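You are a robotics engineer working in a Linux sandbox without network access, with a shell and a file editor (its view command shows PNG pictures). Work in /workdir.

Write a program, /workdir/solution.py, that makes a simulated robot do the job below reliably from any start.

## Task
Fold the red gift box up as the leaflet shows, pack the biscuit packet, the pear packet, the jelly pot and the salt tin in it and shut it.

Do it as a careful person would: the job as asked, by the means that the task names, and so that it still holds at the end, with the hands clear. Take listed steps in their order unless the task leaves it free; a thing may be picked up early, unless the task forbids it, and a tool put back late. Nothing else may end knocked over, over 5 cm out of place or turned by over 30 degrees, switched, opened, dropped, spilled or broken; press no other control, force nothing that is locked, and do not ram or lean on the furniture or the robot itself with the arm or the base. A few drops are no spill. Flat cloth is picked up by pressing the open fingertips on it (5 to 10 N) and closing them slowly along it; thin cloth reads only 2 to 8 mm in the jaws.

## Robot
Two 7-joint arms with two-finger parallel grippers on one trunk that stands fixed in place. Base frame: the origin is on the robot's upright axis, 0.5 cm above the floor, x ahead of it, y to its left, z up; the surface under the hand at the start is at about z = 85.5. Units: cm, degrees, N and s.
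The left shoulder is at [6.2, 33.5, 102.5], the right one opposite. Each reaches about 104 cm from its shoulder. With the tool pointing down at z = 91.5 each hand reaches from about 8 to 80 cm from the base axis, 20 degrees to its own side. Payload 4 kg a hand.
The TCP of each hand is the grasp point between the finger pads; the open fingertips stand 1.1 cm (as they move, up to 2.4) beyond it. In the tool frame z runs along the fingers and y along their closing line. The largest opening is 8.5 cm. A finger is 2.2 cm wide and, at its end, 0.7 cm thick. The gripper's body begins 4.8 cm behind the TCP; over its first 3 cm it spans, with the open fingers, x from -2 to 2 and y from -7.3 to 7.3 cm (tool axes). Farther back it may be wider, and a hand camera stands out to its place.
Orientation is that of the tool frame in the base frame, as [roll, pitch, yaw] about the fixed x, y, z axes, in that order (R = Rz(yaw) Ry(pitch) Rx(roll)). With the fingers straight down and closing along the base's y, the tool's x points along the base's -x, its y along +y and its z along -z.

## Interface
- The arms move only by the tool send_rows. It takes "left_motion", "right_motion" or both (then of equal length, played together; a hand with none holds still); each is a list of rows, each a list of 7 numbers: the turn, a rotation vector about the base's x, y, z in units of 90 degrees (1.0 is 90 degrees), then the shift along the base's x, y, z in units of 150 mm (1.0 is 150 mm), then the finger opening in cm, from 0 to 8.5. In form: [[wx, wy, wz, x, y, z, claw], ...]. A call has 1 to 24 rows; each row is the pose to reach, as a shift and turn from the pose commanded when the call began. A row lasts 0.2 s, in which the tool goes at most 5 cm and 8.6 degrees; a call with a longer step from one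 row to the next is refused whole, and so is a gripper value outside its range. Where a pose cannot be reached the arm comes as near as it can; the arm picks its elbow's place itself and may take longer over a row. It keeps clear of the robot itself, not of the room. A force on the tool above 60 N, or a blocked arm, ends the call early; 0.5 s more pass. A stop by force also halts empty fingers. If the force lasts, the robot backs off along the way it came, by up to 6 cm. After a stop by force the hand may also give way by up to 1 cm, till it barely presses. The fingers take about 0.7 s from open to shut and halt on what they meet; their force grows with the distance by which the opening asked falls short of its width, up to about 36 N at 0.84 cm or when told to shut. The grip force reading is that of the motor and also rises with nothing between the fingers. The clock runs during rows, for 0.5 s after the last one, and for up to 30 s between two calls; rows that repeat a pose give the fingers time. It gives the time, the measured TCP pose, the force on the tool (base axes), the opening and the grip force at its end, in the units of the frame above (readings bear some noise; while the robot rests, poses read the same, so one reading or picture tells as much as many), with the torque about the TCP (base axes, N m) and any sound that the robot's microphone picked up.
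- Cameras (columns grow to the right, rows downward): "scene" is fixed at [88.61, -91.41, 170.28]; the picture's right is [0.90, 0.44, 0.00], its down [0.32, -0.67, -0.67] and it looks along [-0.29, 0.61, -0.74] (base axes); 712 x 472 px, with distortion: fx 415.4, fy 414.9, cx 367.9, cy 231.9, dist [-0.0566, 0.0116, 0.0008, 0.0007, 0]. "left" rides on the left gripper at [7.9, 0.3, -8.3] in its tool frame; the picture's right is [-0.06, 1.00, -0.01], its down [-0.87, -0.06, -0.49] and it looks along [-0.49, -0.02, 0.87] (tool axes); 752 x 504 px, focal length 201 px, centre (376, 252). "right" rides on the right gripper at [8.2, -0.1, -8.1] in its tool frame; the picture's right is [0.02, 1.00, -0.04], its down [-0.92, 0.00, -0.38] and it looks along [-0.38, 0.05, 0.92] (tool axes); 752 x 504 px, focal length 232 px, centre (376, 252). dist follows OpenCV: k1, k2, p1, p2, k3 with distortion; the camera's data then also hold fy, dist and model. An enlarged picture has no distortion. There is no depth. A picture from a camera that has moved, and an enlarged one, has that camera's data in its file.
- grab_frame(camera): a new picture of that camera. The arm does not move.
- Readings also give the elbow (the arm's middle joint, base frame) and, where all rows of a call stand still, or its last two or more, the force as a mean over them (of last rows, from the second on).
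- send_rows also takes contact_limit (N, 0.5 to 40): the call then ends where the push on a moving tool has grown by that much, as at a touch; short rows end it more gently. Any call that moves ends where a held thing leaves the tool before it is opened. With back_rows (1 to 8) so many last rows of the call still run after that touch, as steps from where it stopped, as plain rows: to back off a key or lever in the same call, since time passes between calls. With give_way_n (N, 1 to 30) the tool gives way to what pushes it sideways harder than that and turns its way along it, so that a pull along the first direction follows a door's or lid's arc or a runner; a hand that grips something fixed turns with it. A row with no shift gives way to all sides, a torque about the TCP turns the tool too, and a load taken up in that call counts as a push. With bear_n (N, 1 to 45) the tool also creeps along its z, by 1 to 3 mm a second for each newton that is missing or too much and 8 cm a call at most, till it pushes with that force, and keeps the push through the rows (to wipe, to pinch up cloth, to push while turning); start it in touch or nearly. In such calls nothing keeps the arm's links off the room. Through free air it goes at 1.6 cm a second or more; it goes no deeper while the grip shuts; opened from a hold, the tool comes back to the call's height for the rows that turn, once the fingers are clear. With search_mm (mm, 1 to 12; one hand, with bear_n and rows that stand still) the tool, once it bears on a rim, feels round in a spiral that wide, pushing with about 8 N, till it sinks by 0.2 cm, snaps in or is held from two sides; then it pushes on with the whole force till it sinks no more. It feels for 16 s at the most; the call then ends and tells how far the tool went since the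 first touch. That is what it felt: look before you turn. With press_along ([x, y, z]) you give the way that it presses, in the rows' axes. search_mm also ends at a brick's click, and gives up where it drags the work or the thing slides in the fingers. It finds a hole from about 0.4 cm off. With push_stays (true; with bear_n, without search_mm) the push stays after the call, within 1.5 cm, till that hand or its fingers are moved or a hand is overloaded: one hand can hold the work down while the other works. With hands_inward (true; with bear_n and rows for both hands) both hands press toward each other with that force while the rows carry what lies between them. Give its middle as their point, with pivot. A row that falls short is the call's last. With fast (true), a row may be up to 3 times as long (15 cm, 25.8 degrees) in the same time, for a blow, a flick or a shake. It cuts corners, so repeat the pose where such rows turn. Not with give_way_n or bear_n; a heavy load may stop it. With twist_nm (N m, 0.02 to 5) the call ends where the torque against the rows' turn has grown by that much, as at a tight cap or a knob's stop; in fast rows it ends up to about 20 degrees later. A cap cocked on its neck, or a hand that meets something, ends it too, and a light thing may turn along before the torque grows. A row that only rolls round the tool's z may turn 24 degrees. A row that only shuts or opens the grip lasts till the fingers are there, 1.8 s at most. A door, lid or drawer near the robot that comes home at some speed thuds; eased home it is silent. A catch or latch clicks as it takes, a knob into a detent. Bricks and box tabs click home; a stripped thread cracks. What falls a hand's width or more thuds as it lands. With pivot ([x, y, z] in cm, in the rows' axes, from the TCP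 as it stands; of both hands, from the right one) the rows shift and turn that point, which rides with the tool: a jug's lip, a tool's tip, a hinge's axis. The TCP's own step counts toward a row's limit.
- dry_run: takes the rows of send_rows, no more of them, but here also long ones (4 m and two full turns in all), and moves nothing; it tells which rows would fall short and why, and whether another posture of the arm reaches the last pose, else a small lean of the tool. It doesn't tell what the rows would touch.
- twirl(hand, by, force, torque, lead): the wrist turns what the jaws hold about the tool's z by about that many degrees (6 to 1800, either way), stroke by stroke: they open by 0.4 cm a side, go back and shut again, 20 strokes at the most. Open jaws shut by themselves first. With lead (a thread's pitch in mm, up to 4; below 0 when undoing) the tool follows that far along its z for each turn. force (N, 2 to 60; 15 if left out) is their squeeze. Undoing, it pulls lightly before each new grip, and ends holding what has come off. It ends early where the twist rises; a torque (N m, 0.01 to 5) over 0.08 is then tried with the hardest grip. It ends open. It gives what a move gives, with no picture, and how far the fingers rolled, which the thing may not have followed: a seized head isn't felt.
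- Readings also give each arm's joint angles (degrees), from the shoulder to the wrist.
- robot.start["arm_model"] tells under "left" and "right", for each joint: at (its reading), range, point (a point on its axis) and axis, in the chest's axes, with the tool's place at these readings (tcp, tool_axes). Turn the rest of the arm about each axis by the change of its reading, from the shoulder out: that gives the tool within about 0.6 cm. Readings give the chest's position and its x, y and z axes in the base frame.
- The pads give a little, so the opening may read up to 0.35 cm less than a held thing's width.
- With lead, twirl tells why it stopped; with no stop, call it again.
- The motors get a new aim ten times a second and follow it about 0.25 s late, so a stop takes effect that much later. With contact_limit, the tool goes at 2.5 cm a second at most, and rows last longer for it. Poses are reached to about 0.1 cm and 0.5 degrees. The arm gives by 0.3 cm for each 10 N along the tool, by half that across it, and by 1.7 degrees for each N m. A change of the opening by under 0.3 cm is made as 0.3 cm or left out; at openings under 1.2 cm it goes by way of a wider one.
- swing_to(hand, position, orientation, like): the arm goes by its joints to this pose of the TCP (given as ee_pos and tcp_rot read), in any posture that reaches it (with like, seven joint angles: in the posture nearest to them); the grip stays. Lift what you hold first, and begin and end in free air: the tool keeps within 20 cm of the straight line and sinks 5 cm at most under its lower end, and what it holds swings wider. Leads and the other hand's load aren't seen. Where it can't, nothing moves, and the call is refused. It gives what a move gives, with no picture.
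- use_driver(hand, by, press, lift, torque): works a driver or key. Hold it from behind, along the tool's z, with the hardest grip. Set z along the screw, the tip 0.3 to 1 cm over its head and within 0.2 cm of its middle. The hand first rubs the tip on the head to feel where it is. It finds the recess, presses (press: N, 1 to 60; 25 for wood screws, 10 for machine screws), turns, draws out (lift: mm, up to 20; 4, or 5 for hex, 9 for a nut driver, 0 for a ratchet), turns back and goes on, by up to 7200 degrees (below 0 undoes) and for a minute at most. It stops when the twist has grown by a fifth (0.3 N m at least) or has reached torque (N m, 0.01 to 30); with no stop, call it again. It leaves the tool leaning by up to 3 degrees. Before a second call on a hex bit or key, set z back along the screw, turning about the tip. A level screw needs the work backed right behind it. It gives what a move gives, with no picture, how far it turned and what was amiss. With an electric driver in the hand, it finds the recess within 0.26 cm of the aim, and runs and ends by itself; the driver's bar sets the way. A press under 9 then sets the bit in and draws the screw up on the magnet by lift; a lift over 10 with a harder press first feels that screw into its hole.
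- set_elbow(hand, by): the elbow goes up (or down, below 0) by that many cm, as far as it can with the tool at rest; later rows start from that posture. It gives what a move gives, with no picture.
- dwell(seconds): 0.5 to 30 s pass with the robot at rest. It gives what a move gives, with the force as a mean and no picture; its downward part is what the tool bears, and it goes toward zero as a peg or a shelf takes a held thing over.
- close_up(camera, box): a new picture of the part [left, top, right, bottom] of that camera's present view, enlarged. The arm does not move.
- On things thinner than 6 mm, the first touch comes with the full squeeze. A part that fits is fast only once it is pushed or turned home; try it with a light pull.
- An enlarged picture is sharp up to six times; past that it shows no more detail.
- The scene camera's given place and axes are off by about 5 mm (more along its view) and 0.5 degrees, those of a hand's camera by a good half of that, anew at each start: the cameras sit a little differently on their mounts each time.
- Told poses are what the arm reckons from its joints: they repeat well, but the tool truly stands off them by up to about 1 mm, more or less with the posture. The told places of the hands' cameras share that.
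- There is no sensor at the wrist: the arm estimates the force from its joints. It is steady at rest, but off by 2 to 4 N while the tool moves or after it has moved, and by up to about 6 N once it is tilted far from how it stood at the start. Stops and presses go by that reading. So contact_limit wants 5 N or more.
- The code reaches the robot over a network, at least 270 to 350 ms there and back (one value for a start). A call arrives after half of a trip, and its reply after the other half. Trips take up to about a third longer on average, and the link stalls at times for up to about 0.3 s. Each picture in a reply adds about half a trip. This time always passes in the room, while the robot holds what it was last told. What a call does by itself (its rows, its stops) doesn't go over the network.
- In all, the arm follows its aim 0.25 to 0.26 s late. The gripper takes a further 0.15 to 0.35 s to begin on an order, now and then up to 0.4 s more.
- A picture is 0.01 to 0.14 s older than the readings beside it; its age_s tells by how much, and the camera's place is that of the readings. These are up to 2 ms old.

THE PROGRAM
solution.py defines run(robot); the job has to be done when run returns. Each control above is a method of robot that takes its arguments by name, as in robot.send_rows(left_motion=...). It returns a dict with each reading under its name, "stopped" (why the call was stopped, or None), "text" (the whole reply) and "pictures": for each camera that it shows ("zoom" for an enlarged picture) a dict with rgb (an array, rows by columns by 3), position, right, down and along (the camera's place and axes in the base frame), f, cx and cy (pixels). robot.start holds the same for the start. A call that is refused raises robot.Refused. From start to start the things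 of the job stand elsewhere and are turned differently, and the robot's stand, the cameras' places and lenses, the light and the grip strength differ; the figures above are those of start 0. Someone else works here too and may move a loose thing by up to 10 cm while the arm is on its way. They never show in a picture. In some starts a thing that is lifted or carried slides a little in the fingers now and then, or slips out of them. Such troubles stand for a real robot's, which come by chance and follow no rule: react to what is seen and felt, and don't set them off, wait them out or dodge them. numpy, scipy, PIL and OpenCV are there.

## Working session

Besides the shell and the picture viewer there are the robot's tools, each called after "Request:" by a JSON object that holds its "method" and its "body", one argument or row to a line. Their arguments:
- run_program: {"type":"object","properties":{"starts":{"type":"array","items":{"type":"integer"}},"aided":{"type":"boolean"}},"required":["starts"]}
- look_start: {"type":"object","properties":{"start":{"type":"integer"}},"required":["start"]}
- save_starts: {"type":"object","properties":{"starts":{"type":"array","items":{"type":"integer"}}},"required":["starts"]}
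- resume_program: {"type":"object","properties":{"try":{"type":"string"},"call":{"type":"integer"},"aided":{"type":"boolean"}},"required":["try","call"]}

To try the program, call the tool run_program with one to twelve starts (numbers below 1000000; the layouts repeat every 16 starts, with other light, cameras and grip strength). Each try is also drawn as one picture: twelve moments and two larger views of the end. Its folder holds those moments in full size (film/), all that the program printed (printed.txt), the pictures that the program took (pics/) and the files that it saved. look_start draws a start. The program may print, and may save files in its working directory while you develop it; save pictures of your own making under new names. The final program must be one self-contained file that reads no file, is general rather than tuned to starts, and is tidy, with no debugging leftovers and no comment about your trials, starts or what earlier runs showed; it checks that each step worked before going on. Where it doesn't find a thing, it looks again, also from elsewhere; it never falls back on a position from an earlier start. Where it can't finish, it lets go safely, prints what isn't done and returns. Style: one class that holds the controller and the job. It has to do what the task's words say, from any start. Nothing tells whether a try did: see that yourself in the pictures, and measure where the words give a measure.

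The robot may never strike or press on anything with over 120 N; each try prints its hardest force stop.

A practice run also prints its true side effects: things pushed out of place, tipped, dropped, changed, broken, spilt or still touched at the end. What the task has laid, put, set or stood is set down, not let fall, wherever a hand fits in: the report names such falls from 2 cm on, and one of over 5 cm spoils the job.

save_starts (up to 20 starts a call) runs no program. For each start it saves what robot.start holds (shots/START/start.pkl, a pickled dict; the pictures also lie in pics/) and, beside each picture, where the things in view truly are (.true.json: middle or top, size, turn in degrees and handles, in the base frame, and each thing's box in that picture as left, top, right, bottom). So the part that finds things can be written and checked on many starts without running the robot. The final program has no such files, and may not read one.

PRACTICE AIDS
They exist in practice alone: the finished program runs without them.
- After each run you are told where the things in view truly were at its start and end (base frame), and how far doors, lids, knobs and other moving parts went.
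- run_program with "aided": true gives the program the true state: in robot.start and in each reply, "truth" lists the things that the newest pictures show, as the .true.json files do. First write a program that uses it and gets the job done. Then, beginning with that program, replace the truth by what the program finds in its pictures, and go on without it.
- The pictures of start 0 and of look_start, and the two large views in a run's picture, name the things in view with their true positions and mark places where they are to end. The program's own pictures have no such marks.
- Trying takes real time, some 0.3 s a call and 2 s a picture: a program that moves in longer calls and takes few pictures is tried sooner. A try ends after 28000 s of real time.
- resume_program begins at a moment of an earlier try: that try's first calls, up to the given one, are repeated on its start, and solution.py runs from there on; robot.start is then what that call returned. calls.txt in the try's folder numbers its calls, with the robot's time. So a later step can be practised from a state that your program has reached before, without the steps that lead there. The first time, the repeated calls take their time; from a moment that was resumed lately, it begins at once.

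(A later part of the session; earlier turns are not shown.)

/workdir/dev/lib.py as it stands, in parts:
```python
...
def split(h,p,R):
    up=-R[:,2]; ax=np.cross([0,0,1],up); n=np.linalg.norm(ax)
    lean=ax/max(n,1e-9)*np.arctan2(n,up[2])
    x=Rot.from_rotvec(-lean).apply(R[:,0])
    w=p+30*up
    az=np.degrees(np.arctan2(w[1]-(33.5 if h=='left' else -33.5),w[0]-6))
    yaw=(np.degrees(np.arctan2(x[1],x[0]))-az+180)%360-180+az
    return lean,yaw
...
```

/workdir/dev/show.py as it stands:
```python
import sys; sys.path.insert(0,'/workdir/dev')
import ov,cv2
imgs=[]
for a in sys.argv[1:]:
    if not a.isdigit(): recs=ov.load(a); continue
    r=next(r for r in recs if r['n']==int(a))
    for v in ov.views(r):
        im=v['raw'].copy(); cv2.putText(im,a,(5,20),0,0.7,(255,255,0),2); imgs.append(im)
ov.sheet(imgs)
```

```bash
cd /workdir; ./sm 055 | cut -c1-900
```

```text
055_start49 L1 n=398  81:lookerr[0.39,-0.05,1.39] 231:lookerr[-0.56,-0.14,-2.11]
055_start50 L2 n=380 {'raise_side/press': 6} 153:roll_side:STOP(left) 374:put/carry:STOP(left) 374:RuntimeError: the way of the salt tin is blocked
055_start53 L5 n=405  83:lookerr[0.45,0.04,1.15] 104:sweep_ear/crease:STOP
055_start54 L6 n=437 {'raise_right_back_ear/crease': 4} 44:lookerr[0.38,0.03,-0.9] 48:raise_right_back_ear/crease:STOP 51:lookerr[0.43,0.14,-0.84]
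055_start55 L7 n=433  144:roll_side:STOP(left) 177:raise_side:item 245:lookerr[0.16,0.37,0.83] 364:put/carry:STOP(left)
055_start56 L8 n=465 {'raise_side/press': 8} 104:sweep_ear/crease:STOP 111:sweep_ear/crease:STOP 118:sweep_ear/crease:STOP 137:raise_side/crease:STOP 153:raise_side/crease:STOP 226:roll_side:STOP(left) 275:lookerr[-0.15,-0.39,0.13] 316:put/carry:STOP(left)
055_start57 L9 n=400  132:roll_side:STOP(left)
055_start58 L10 n=10104 {'raise_right_back_ear/crease': 4} 47:raise_right_back_ear/crease:STOP 50:RBE90/29 310:lookerr[-8.01,-0.02,0.17] 311:put/carry:reach 314:put:F25 314:put:reach 315:UNMOVED False pear[0.01,-0.0,0.14]L-0.20y-1 316::reach 317:hop/travel:item 335:hop/travel:reach 335:hop/travel:item 336:hop/travel:reach 338:pick/travel:reach 346:put/carry:reach 349:lookerr[-5.85,6.18,-15.87] 350:put/carry:reach 351:put/set_down:reach 352:put/set_down:reach 353:put/set_down:reach 354:put/set_down:reach 355:put/set_down:reach 356:put/set_down:reach
055_start59 L11 n=415  81:lookerr[0.55,-0.09,1.75] 104:sweep_ear/crease:STOP 111:sweep_ear/crease:STOP
055_start60 L12 n=420 {'raise_right_back_ear/crease': 4} 48:raise_right_back_ear/crease:STOP 142:roll_side:STOP(left) 143:roll_side:STOP(left) 192:roll_side:STOP(left) 299:pick/travel:item 300:UNMOVED False pear[0.15,0.0,-0.05]L-0.17y-3
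055_start61 L13 n=431 {'tuck_in/travel': 8} 35:FW100/0 42:RFE90/-0 88:LFE90/-0 160:lookerr[-0.19,-0.43,-0.03] 164:raise_side:item 232:lookerr[-0.4,0.65,1.14] 427:RuntimeError: the lid doesn't stay shut
055_start63 L15 n=71 {'raise_front': 8} 66:RuntimeError: the front panel doesn't stay folded
```

```bash
cd /workdir; ./lg 055_start63 19 36; echo; ./lg 055_start61 19 43; for r in 055_start{49,50,53,54,55,56,57,58,59,60} 054_start{32,35,36,46}; do echo $r $(grep -m1 "pin/press" runs/$r/log.txt | sed -e "s/ J\[[^]]*\]//" | cut -d' ' -f3,4,6) "|" $(grep "raise_front/pry" runs/$r/log.txt | sed -e "s/ J\[[^]]*\]//" | cut -d' ' -f3,4,7,8); done
```

```text
FIT [202, 176, 184, 248, 164, 198]
SURVEY [57.9 -8.6  5.8] [-0.04, -0.06, 0.25] dz -0.01 {'left': [-0.41, 0.04, -0.25, 0.15, 0.03, -0.41, -0.18], 'right': [-0.09, -0.17, -0.26, 0.12, 0.23, -0.1, -0.05]}
20 pin/travel l[5.0,7.5,8.1] F[-2,0,2] g0.0 D60
21 pin l[4.9,7.5,1.1] F[-1,0,0] g0.0 D57
LOOK [-0.02, -0.06, 0.28] moved [-0.0, -0.0, -0.0] []
25 pin/press l[4.9,7.6,0.6] F[0,-2,16] g0.0 D56
26 pry/travel r[-13.8,5.4,7.9] F[-1,1,0] g0.0 D54
27 raise_front/pry r[-13.2,5.5,-0.2] F[-17,-2,6] g0.0 D52
28 raise_front/pry r[-13.2,5.5,-0.2] F[-20,-3,7] g0.0 D52
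29 raise_front/pry r[-11.1,5.5,3.7] F[0,-1,-2] g0.0 D54
30 raise_front r[-12.6,5.5,3.3] F[-1,0,0] g0.0 D53
31 raise_front r[-12.6,-1.8,2.1] F[0,0,0] g0.0 D49
32 raise_front/crease r[-2.9,-1.8,2.1] F[-1,1,1] g0.0 D58
34 raise_front/crease r[-11.1,-1.8,8.9] F[0,0,0] g0.0 D53
LOOK [-0.12, -0.07, -0.4] moved [0.2, 0.0, 0.7] [('FW', 1, 0.7)]

FIT [157, 124, 146, 231, 171, 168]
SURVEY [ 52.6 -26.5  -9. ] [0.04, 0.11, -0.03] dz -0.07 {'left': [-0.15, 0.21, -0.26, -0.01, 0.0, 0.06, -0.14], 'right': [-0.11, -0.02, 0.08, -0.05, -0.13, 0.1, -0.03]}
20 pin/travel l[5.0,7.5,8.1] F[-1,2,0] g0.0 D68
21 pin l[5.0,7.5,1.1] F[-1,2,0] g0.0 D66
LOOK [0.05, 0.05, -0.0] moved [-0.0, 0.1, -0.0] []
25 pin/press l[4.9,7.5,0.8] F[2,-1,15] g0.0 D65
26 pry/travel r[-13.7,5.5,8.0] F[-1,-2,-1] g0.0 D44
27 raise_front/pry r[-13.5,5.5,-0.1] F[-20,-1,7] g0.0 D41
28 raise_front/pry r[-11.2,5.5,3.8] F[-1,-1,-1] g0.0 D44
29 raise_front r[-12.6,5.5,3.5] F[0,0,-1] g0.0 D42
30 raise_front r[-12.6,-1.8,2.2] F[-1,0,-1] g0.0 D39
31 raise_front/crease r[-3.0,-1.8,2.2] F[-1,-1,0] g0.0 D47
33 raise_front/crease r[-11.0,-1.8,9.1] F[0,0,-2] g0.0 D44
LOOK [-0.07, 0.01, -0.18] moved [0.0, 0.0, 0.2] [('FW', 100, 0.0)]
36 sweep_ear/travel r[-10.5,-11.0,9.8] F[1,0,0] g0.0 D43
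37 sweep_ear r[-10.6,-11.0,1.7] F[-1,-1,0] g0.0 D39
38 sweep_ear/crease r[-2.9,-6.6,3.1] F[0,-1,-2] g0.0 D47
40 sweep_ear/crease r[-3.8,-13.8,8.7] F[0,0,-2] g0.0 D48
LOOK [-0.03, 0.08, -0.19] moved [-0.0, -0.1, 0.0] [('RFE', 90, -0.0)]
43 pry/travel r[8.2,-17.4,7.9] F[-1,-2,-1] g0.0 D58
055_start49 l[4.9,7.5,0.7] F[0,0,16] D62 | r[-13.0,5.6,0.1] F[-14,-4,10] r[-13.0,5.6,0.1] F[-22,-3,10] r[-11.5,5.4,3.8] F[-12,-7,7] FW=41 box[0.2,-0.1,1.3]t0
055_start50 l[5.0,7.6,0.7] F[1,-2,16] D55 | r[-13.0,5.5,0.1] F[-18,3,10] r[-11.7,5.3,3.7] F[-10,-3,6] FW=39
055_start53 l[4.9,7.7,0.6] F[1,-2,12] D48 | r[-12.9,5.4,0.0] F[-14,0,13] r[-12.9,5.4,0.0] F[-19,-1,15] r[-11.5,5.3,3.8] F[-11,-2,6] FW=40
055_start54 l[5.0,7.6,0.7] F[2,-2,19] D48 | r[-12.9,5.6,0.1] F[-14,-3,10] r[-12.9,5.6,0.1] F[-20,-3,13] r[-11.5,5.4,3.8] F[-11,-3,6] FW=41 box[0.3,-0.1,0.8]t0
055_start55 l[4.9,7.5,0.7] F[1,0,20] D52 | r[-13.0,5.5,0.0] F[-13,-1,6] r[-12.9,5.5,0.1] F[-19,-3,10] r[-11.5,5.4,3.8] F[-10,-4,4] FW=41 box[0.2,0.0,0.4]t0
055_start56 l[4.9,7.6,0.7] F[0,-2,16] D52 | r[-13.0,5.6,0.0] F[-14,-1,12] r[-13.0,5.5,0.0] F[-22,-1,15] r[-11.6,5.4,3.7] F[-12,-5,5] FW=40
055_start57 l[4.9,7.6,0.6] F[0,-3,14] D58 | r[-13.0,5.5,-0.3] F[-13,3,3] r[-13.0,5.5,-0.3] F[-20,1,5] r[-11.2,5.5,3.7] F[-5,-1,2] FW=46
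055_start58 l[4.8,7.4,0.8] F[5,0,13] D68 | r[-13.2,5.4,0.1] F[-14,-3,10] box[-0.3,-0.2,-0.1]t0 r[-13.2,5.4,0.1] F[-18,-4,11] box[-0.3,-0.2,-0.1]t0 r[-11.6,5.4,3.9] F[-11,-2,8] FW=42
055_start59 l[5.0,7.6,0.6] F[1,2,13] D52 | r[-12.9,5.5,0.0] F[-11,-1,11] r[-12.9,5.5,0.0] F[-21,-3,15] r[-11.5,5.5,3.8] F[-11,-3,7] FW=40
055_start60 l[5.0,7.6,0.6] F[2,-1,16] D51 | r[-12.9,5.5,0.0] F[-15,1,10] r[-12.9,5.4,0.0] F[-20,1,11] r[-11.5,5.3,3.8] F[-11,-3,5] FW=40
054_start32 l[5.0,7.6,0.6] F[2,2,16] D53 | r[-13.0,5.6,0.0] F[-15,-1,9] r[-13.0,5.6,0.0] F[-20,-1,11] r[-11.6,5.5,3.8] F[-12,-3,6] FW=41
054_start35 l[5.0,7.5,0.8] F[0,-1,14] D68 | r[-12.9,5.6,0.0] F[-12,-1,8] r[-12.9,5.6,0.0] F[-21,-1,10] r[-11.5,5.4,3.8] F[-11,-4,6] FW=41 box[0.3,0.0,1.0]t0
054_start36 l[4.9,7.5,0.8] F[2,-2,12] D67 | r[-13.0,5.5,0.0] F[-16,-1,9] r[-13.0,5.5,0.0] F[-19,1,10] r[-11.6,5.5,3.8] F[-12,-1,4] FW=41
054_start46 l[4.8,7.4,1.0] F[3,-4,16] D68 | r[-13.0,5.5,0.0] F[-15,1,7] r[-13.0,5.5,0.0] F[-21,1,11] r[-11.6,5.4,3.8] F[-10,-1,4] FW=40 box[0.1,0.0,1.2]t0
```

```bash
cd /workdir; grep -h SURVEY runs/055_start{57,63,61,49,50}/log.txt | cut -c1-60; grep "pry r" runs/055_start63/log.txt | cut -c1-130; python3 dev/show.py 055_start63 35 055_start61 34 055_start57 35 055_start58 309
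```

```text
SURVEY [ 52.1 -17.2  -4.4] [-0.02, -0.04, -0.57] dz -0.05 {'
SURVEY [57.9 -8.6  5.8] [-0.04, -0.06, 0.25] dz -0.01 {'left
SURVEY [ 52.6 -26.5  -9. ] [0.04, 0.11, -0.03] dz -0.07 {'le
SURVEY [ 44.8 -17.8 -25.3] [-0.03, -0.05, 0.34] dz -0.03 {'l
SURVEY [ 42.5 -22.   -9. ] [-0.04, -0.05, 0.04] dz -0.07 {'l
27 raise_front/pry r[-13.2,5.5,-0.2] F[-17,-2,6] g0.0 D52 J[36,33,-1,92,0,56,-30]
28 raise_front/pry r[-13.2,5.5,-0.2] F[-20,-3,7] g0.0 D52 J[35,33,-1,92,0,56,-30]
29 raise_front/pry r[-11.1,5.5,3.7] F[0,-1,-2] g0.0 D54 J[35,32,-1,87,0,62,-29]
38 raise_front/pry r[-13.3,5.4,-0.3] F[-20,-3,6] g0.0 D51 J[35,33,-1,92,0,56,-29]
39 raise_front/pry r[-11.2,5.4,3.6] F[-3,0,-3] g0.0 D54 J[35,31,0,87,0,62,-29]
48 raise_front/pry r[-13.4,5.5,-0.4] F[-20,-1,6] g0.0 D51 J[34,33,-2,93,0,56,-29]
49 raise_front/pry r[-11.3,5.5,3.6] F[-2,0,-2] g0.0 D54 J[34,31,-2,87,1,62,-28]
58 raise_front/pry r[-13.5,5.5,-0.3] F[-22,-3,7] g0.0 D51 J[35,33,-1,93,0,56,-28]
59 raise_front/pry r[-11.3,5.6,3.6] F[-1,-1,0] g0.0 D54 J[34,31,-1,87,0,62,-28]Traceback (most recent call last):
  File "/workdir/dev/show.py", line 5, in <module>
    if not a.isdigit(): recs=ov.load(a); continue
                             ~~~~~~~^^^
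  File "/workdir/dev/ov.py", line 16, in load
    return pickle.load(open((d if '/' in d else glob.glob(f'/workdir/runs/{d}*')[0])+'/recs.pkl','rb'))
                       ~~~~^^^^^^^^^^^^^^^^^^^^^^^^^^^^^^^^^^^^^^^^^^^^^^^^^^^^^^^^^^^^^^^^^^^^^^^^^^^
FileNotFoundError: [Errno 2] No such file or directory: '/workdir/runs/055_start58/recs.pkl'
```

View /workdir/pics/m.png

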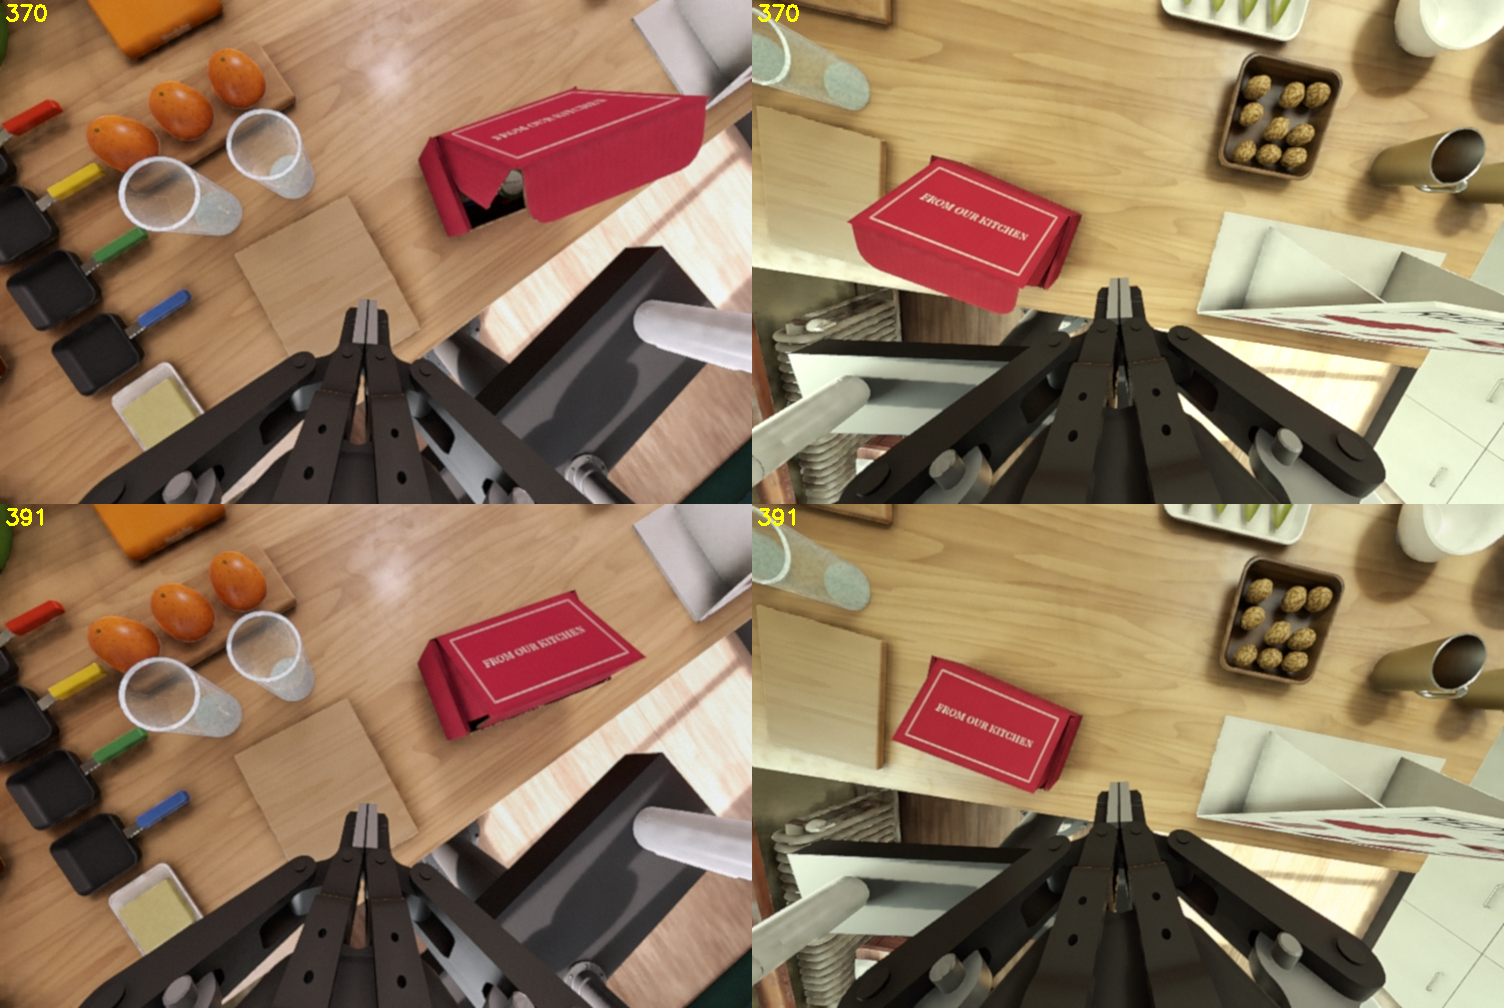

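```bash
cd /workdir; ./lg 055_start58 303 312; ls runs/055_start58/pics | grep right.png | tail -5; du -sh runs/055_start58; python3 dev/show.py 055_start63 35 055_start61 34 055_start57 35; python3 - <<'E'
import cv2,glob
m=cv2.imread('pics/m.png'); f=sorted(glob.glob('runs/055_start58/pics/*_right.png'),key=lambda s:int(s.split('/')[-1].split('_')[0]))[-2]; print(f)
m[504:,752:]=cv2.imread(f); cv2.imwrite('pics/m.png',m)
E
```

```text
303 squeeze/grip l[-1.2,26.5,2.4] F[2,1,-1] g3.72 D43 box[9.2,0.6,21.4]t74
304 squeeze/grip l[-1.2,26.5,2.4] F[2,1,-1] g3.69/8.3 D43 box[9.2,0.6,21.4]t74
INHAND [-0.93 -0.    1.65]
306 put/carry l[-2.1,-4.7,9.2] F[2,-1,-2] g3.69/8.0 D65 box[9.2,0.6,21.4]t74 pear[-2.5,-4.7,9.2]y-1t0
307 put/carry l[0.8,-4.7,9.3] F[0,0,0] g3.69/8.3 D67 box[9.2,0.6,21.4]t74 pear[0.4,-4.7,9.3]y-1t0
INHAND [ 0.54 -0.2   0.7 ]
LOOK [-8.01, -0.02, 0.17] moved [16.7, 3.1, 21.3] []
311 put/carry l[-1.4,-4.2,7.8] F[-2,4,6] g3.69/8.0 D74 LID=1 box[3.7,-5.6,28.2]t84 bisc[9.3,4.9,3.7]y20t91 pear[-1.7,-4.1,7.7]y-21t1 !left hand out of reach,a..arm can: r
312 put/set_down l[-1.2,-4.2,7.9] F[1,-1,-1] g3.69/8.4 D74 box[3.8,-5.7,28.2]t83 pear[-1.5,-4.1,7.9]y-21t1 !STOP stopped in row 3 (left hand): the force on the tool chang
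248_right.png
292_right.png
313_right.png
342_right.png
382_right.png
66M	runs/055_start58
runs/055_start58/pics/1011_right.png
```

View /workdir/pics/m.png

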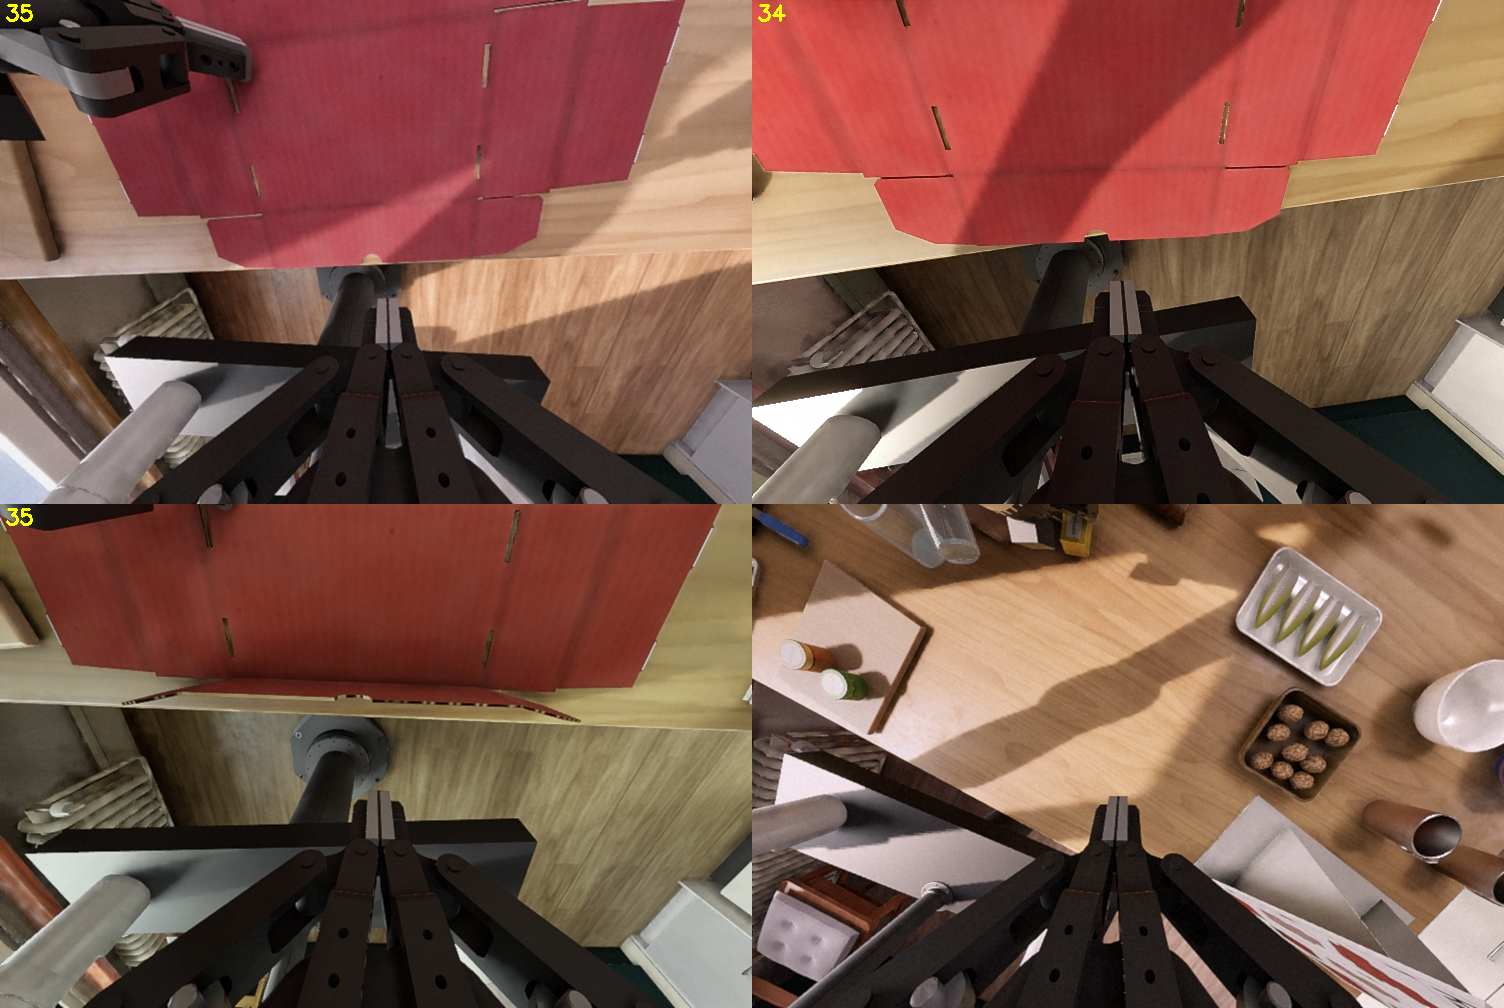

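```bash
cd /workdir; J=1 W=210 ./lg 055_start58 282 297; grep -n SIGHT runs/055_start58/log.txt | head -3 | cut -c1-200
```

```text
LOOK [-0.24, 0.07, -0.56] moved [-0.0, -0.1, 0.1] []
283 put/carry l[17.7,15.3,12.8] F[3,-1,-6] g4.25/11.2 D68 J[39,48,26,46,-12,71,-20] LW=51 TF=58 box[6.7,1.5,23.4]t39 bisc[17.2,15.2,13.1]y-1t1
284 put/set_down l[17.9,15.4,10.6] F[2,-1,-2] g4.28/11.0 D67 J[39,48,26,50,-12,66,-19] LID=-22 LW=72 box[9.0,0.9,22.4]t69 bisc[17.4,15.4,10.8]y-1t0
285 set_down/grip l[17.9,15.4,10.7] F[2,-1,-2] g4.87 D67 J[39,48,26,50,-12,66,-19] LID=-17 box[9.2,0.6,21.4]t74 bisc[17.2,10.8,3.9]y13t90
286 put l[17.8,15.4,18.7] F[3,0,-2] g4.87 D70 J[37,48,27,36,-13,81,-20] box[9.2,0.6,21.4]t74
UNMOVED True bisc[-16.96, -6.15, -3.31]L0.08y-13
288 travel l[-3.0,19.0,10.0] F[2,-1,-3] g3.01 D52 J[57,24,30,93,-5,53,-26] box[9.2,0.6,21.4]t74
289 hop/travel l[-9.4,24.5,16.6] F[2,-2,-2] g0.0 D51 J[50,12,25,94,-5,67,-1] box[9.2,0.6,21.4]t74
291 hop/travel l[-5.8,33.9,16.7] F[3,1,-4] g0.0 D51 J[37,12,28,94,-8,68,16] box[9.2,0.6,21.4]t74
SIGHT
293 hop/travel l[-9.5,24.5,16.6] F[2,1,-2] g0.0 D51 J[50,12,26,94,-5,67,-1] box[9.2,0.6,21.4]t74
295 hop/travel l[-5.8,33.9,16.6] F[2,0,-1] g0.0 D51 J[38,12,29,94,-8,68,16] box[9.2,0.6,21.4]t74
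SIGHT jell[0.14, -0.02, 0.07]L-0.17 pear[0.19, 0.06, 0.12]L-0.20y0
297 hop/travel l[-1.3,26.6,9.6] F[1,1,-3] g5.64 D46 J[37,18,24,104,-20,42,33] box[9.2,0.6,21.4]t74
279:SIGHT pear[0.23, 0.06, -0.16]L-0.10y0 jell[0.12, 0.01, -0.01]L0.24 bisc[0.05, -0.07, -0.05]L-0.13y0 salt[0.13, -0.01, 0.02]L-0.02
294:SIGHT pear[0.18, 0.11, 0.14]L-0.16y0 bisc[-0.02, -0.07, 0.01]L0.08y0
328:SIGHT
```

```bash
cd /workdir; W=170 ./lg 055_start58 257 281
```

```text
257 let_go/ease r[-2.2,-10.3,2.3] F[0,0,2] g0.65 D33 box[-0.4,-0.5,0.8]t0
258 let_go/grip r[-2.2,-10.3,2.3] F[0,0,1] g2.57 D34 box[-0.3,-0.4,-0.2]t0
259 make_room/let_go r[-4.2,-10.3,11.8] F[0,0,1] g2.57 D37 box[-0.3,-0.4,-0.2]t0
260 park/travel r[1.0,-17.9,24.0] F[1,0,-1] g0.0 D56 box[-0.3,-0.4,-0.2]t0
LOOK [-0.26, -0.03, -0.48] moved [-0.1, -0.4, 0.3] []
263 hop/travel l[-5.5,31.6,16.6] F[2,0,-2] g0.0 D52 box[-0.3,-0.0,-0.5]t0
265 hop/travel l[-3.7,41.5,16.6] F[0,0,-1] g0.0 D52 box[-0.3,-0.0,-0.5]t0
SIGHT pear[0.18, 0.11, 0.14]L-0.16y0 bisc[-0.02, -0.07, 0.01]L0.08y0
267 hop/travel l[1.8,35.2,13.5] F[2,-1,-2] g6.48 D62 box[-0.3,-0.0,-0.5]t0
268 hop/travel l[1.8,35.2,9.6] F[2,0,0] g6.48 D60 box[-0.3,-0.0,-0.5]t0
UNMOVED True bisc[-0.07, -0.18, 0.01]L0.08y0
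270 pick/travel l[1.8,35.0,6.0] F[2,0,-1] g6.48 D59 box[-0.3,-0.0,-0.5]t0
UNMOVED True bisc[-0.09, -0.17, 0.01]L0.08y-2
272 pick l[1.7,35.1,2.5] F[2,-1,-2] g6.48 D58 box[-0.3,-0.0,-0.5]t0
UNMOVED True bisc[0.03, -0.07, 0.01]L0.08y0
274 squeeze/grip l[1.7,35.0,2.1] F[2,-1,-2] g4.56 D58 box[-0.3,-0.0,-0.5]t0
275 squeeze/grip l[1.7,35.0,2.1] F[2,-1,-2] g4.31/1.6 D58 box[-0.3,-0.0,-0.5]t0
276 squeeze/grip l[1.7,34.9,2.1] F[2,-2,-2] g4.28/11.7 D58 box[-0.3,-0.0,-0.5]t0
INHAND [ 0.16 -0.09  0.66]
278 put/carry l[-2.5,18.9,9.3] F[3,2,-2] g4.28/10.7 D49 box[-0.3,-0.0,-0.5]t0 bisc[-3.1,18.9,9.6]y-0t0
279 put/carry l[0.9,4.1,9.3] F[1,0,0] g4.28/11.3 D60 box[-0.3,-0.0,-0.5]t0 bisc[0.4,4.1,9.5]y-0t0
INHAND [-19.01  11.16   3.57]
```

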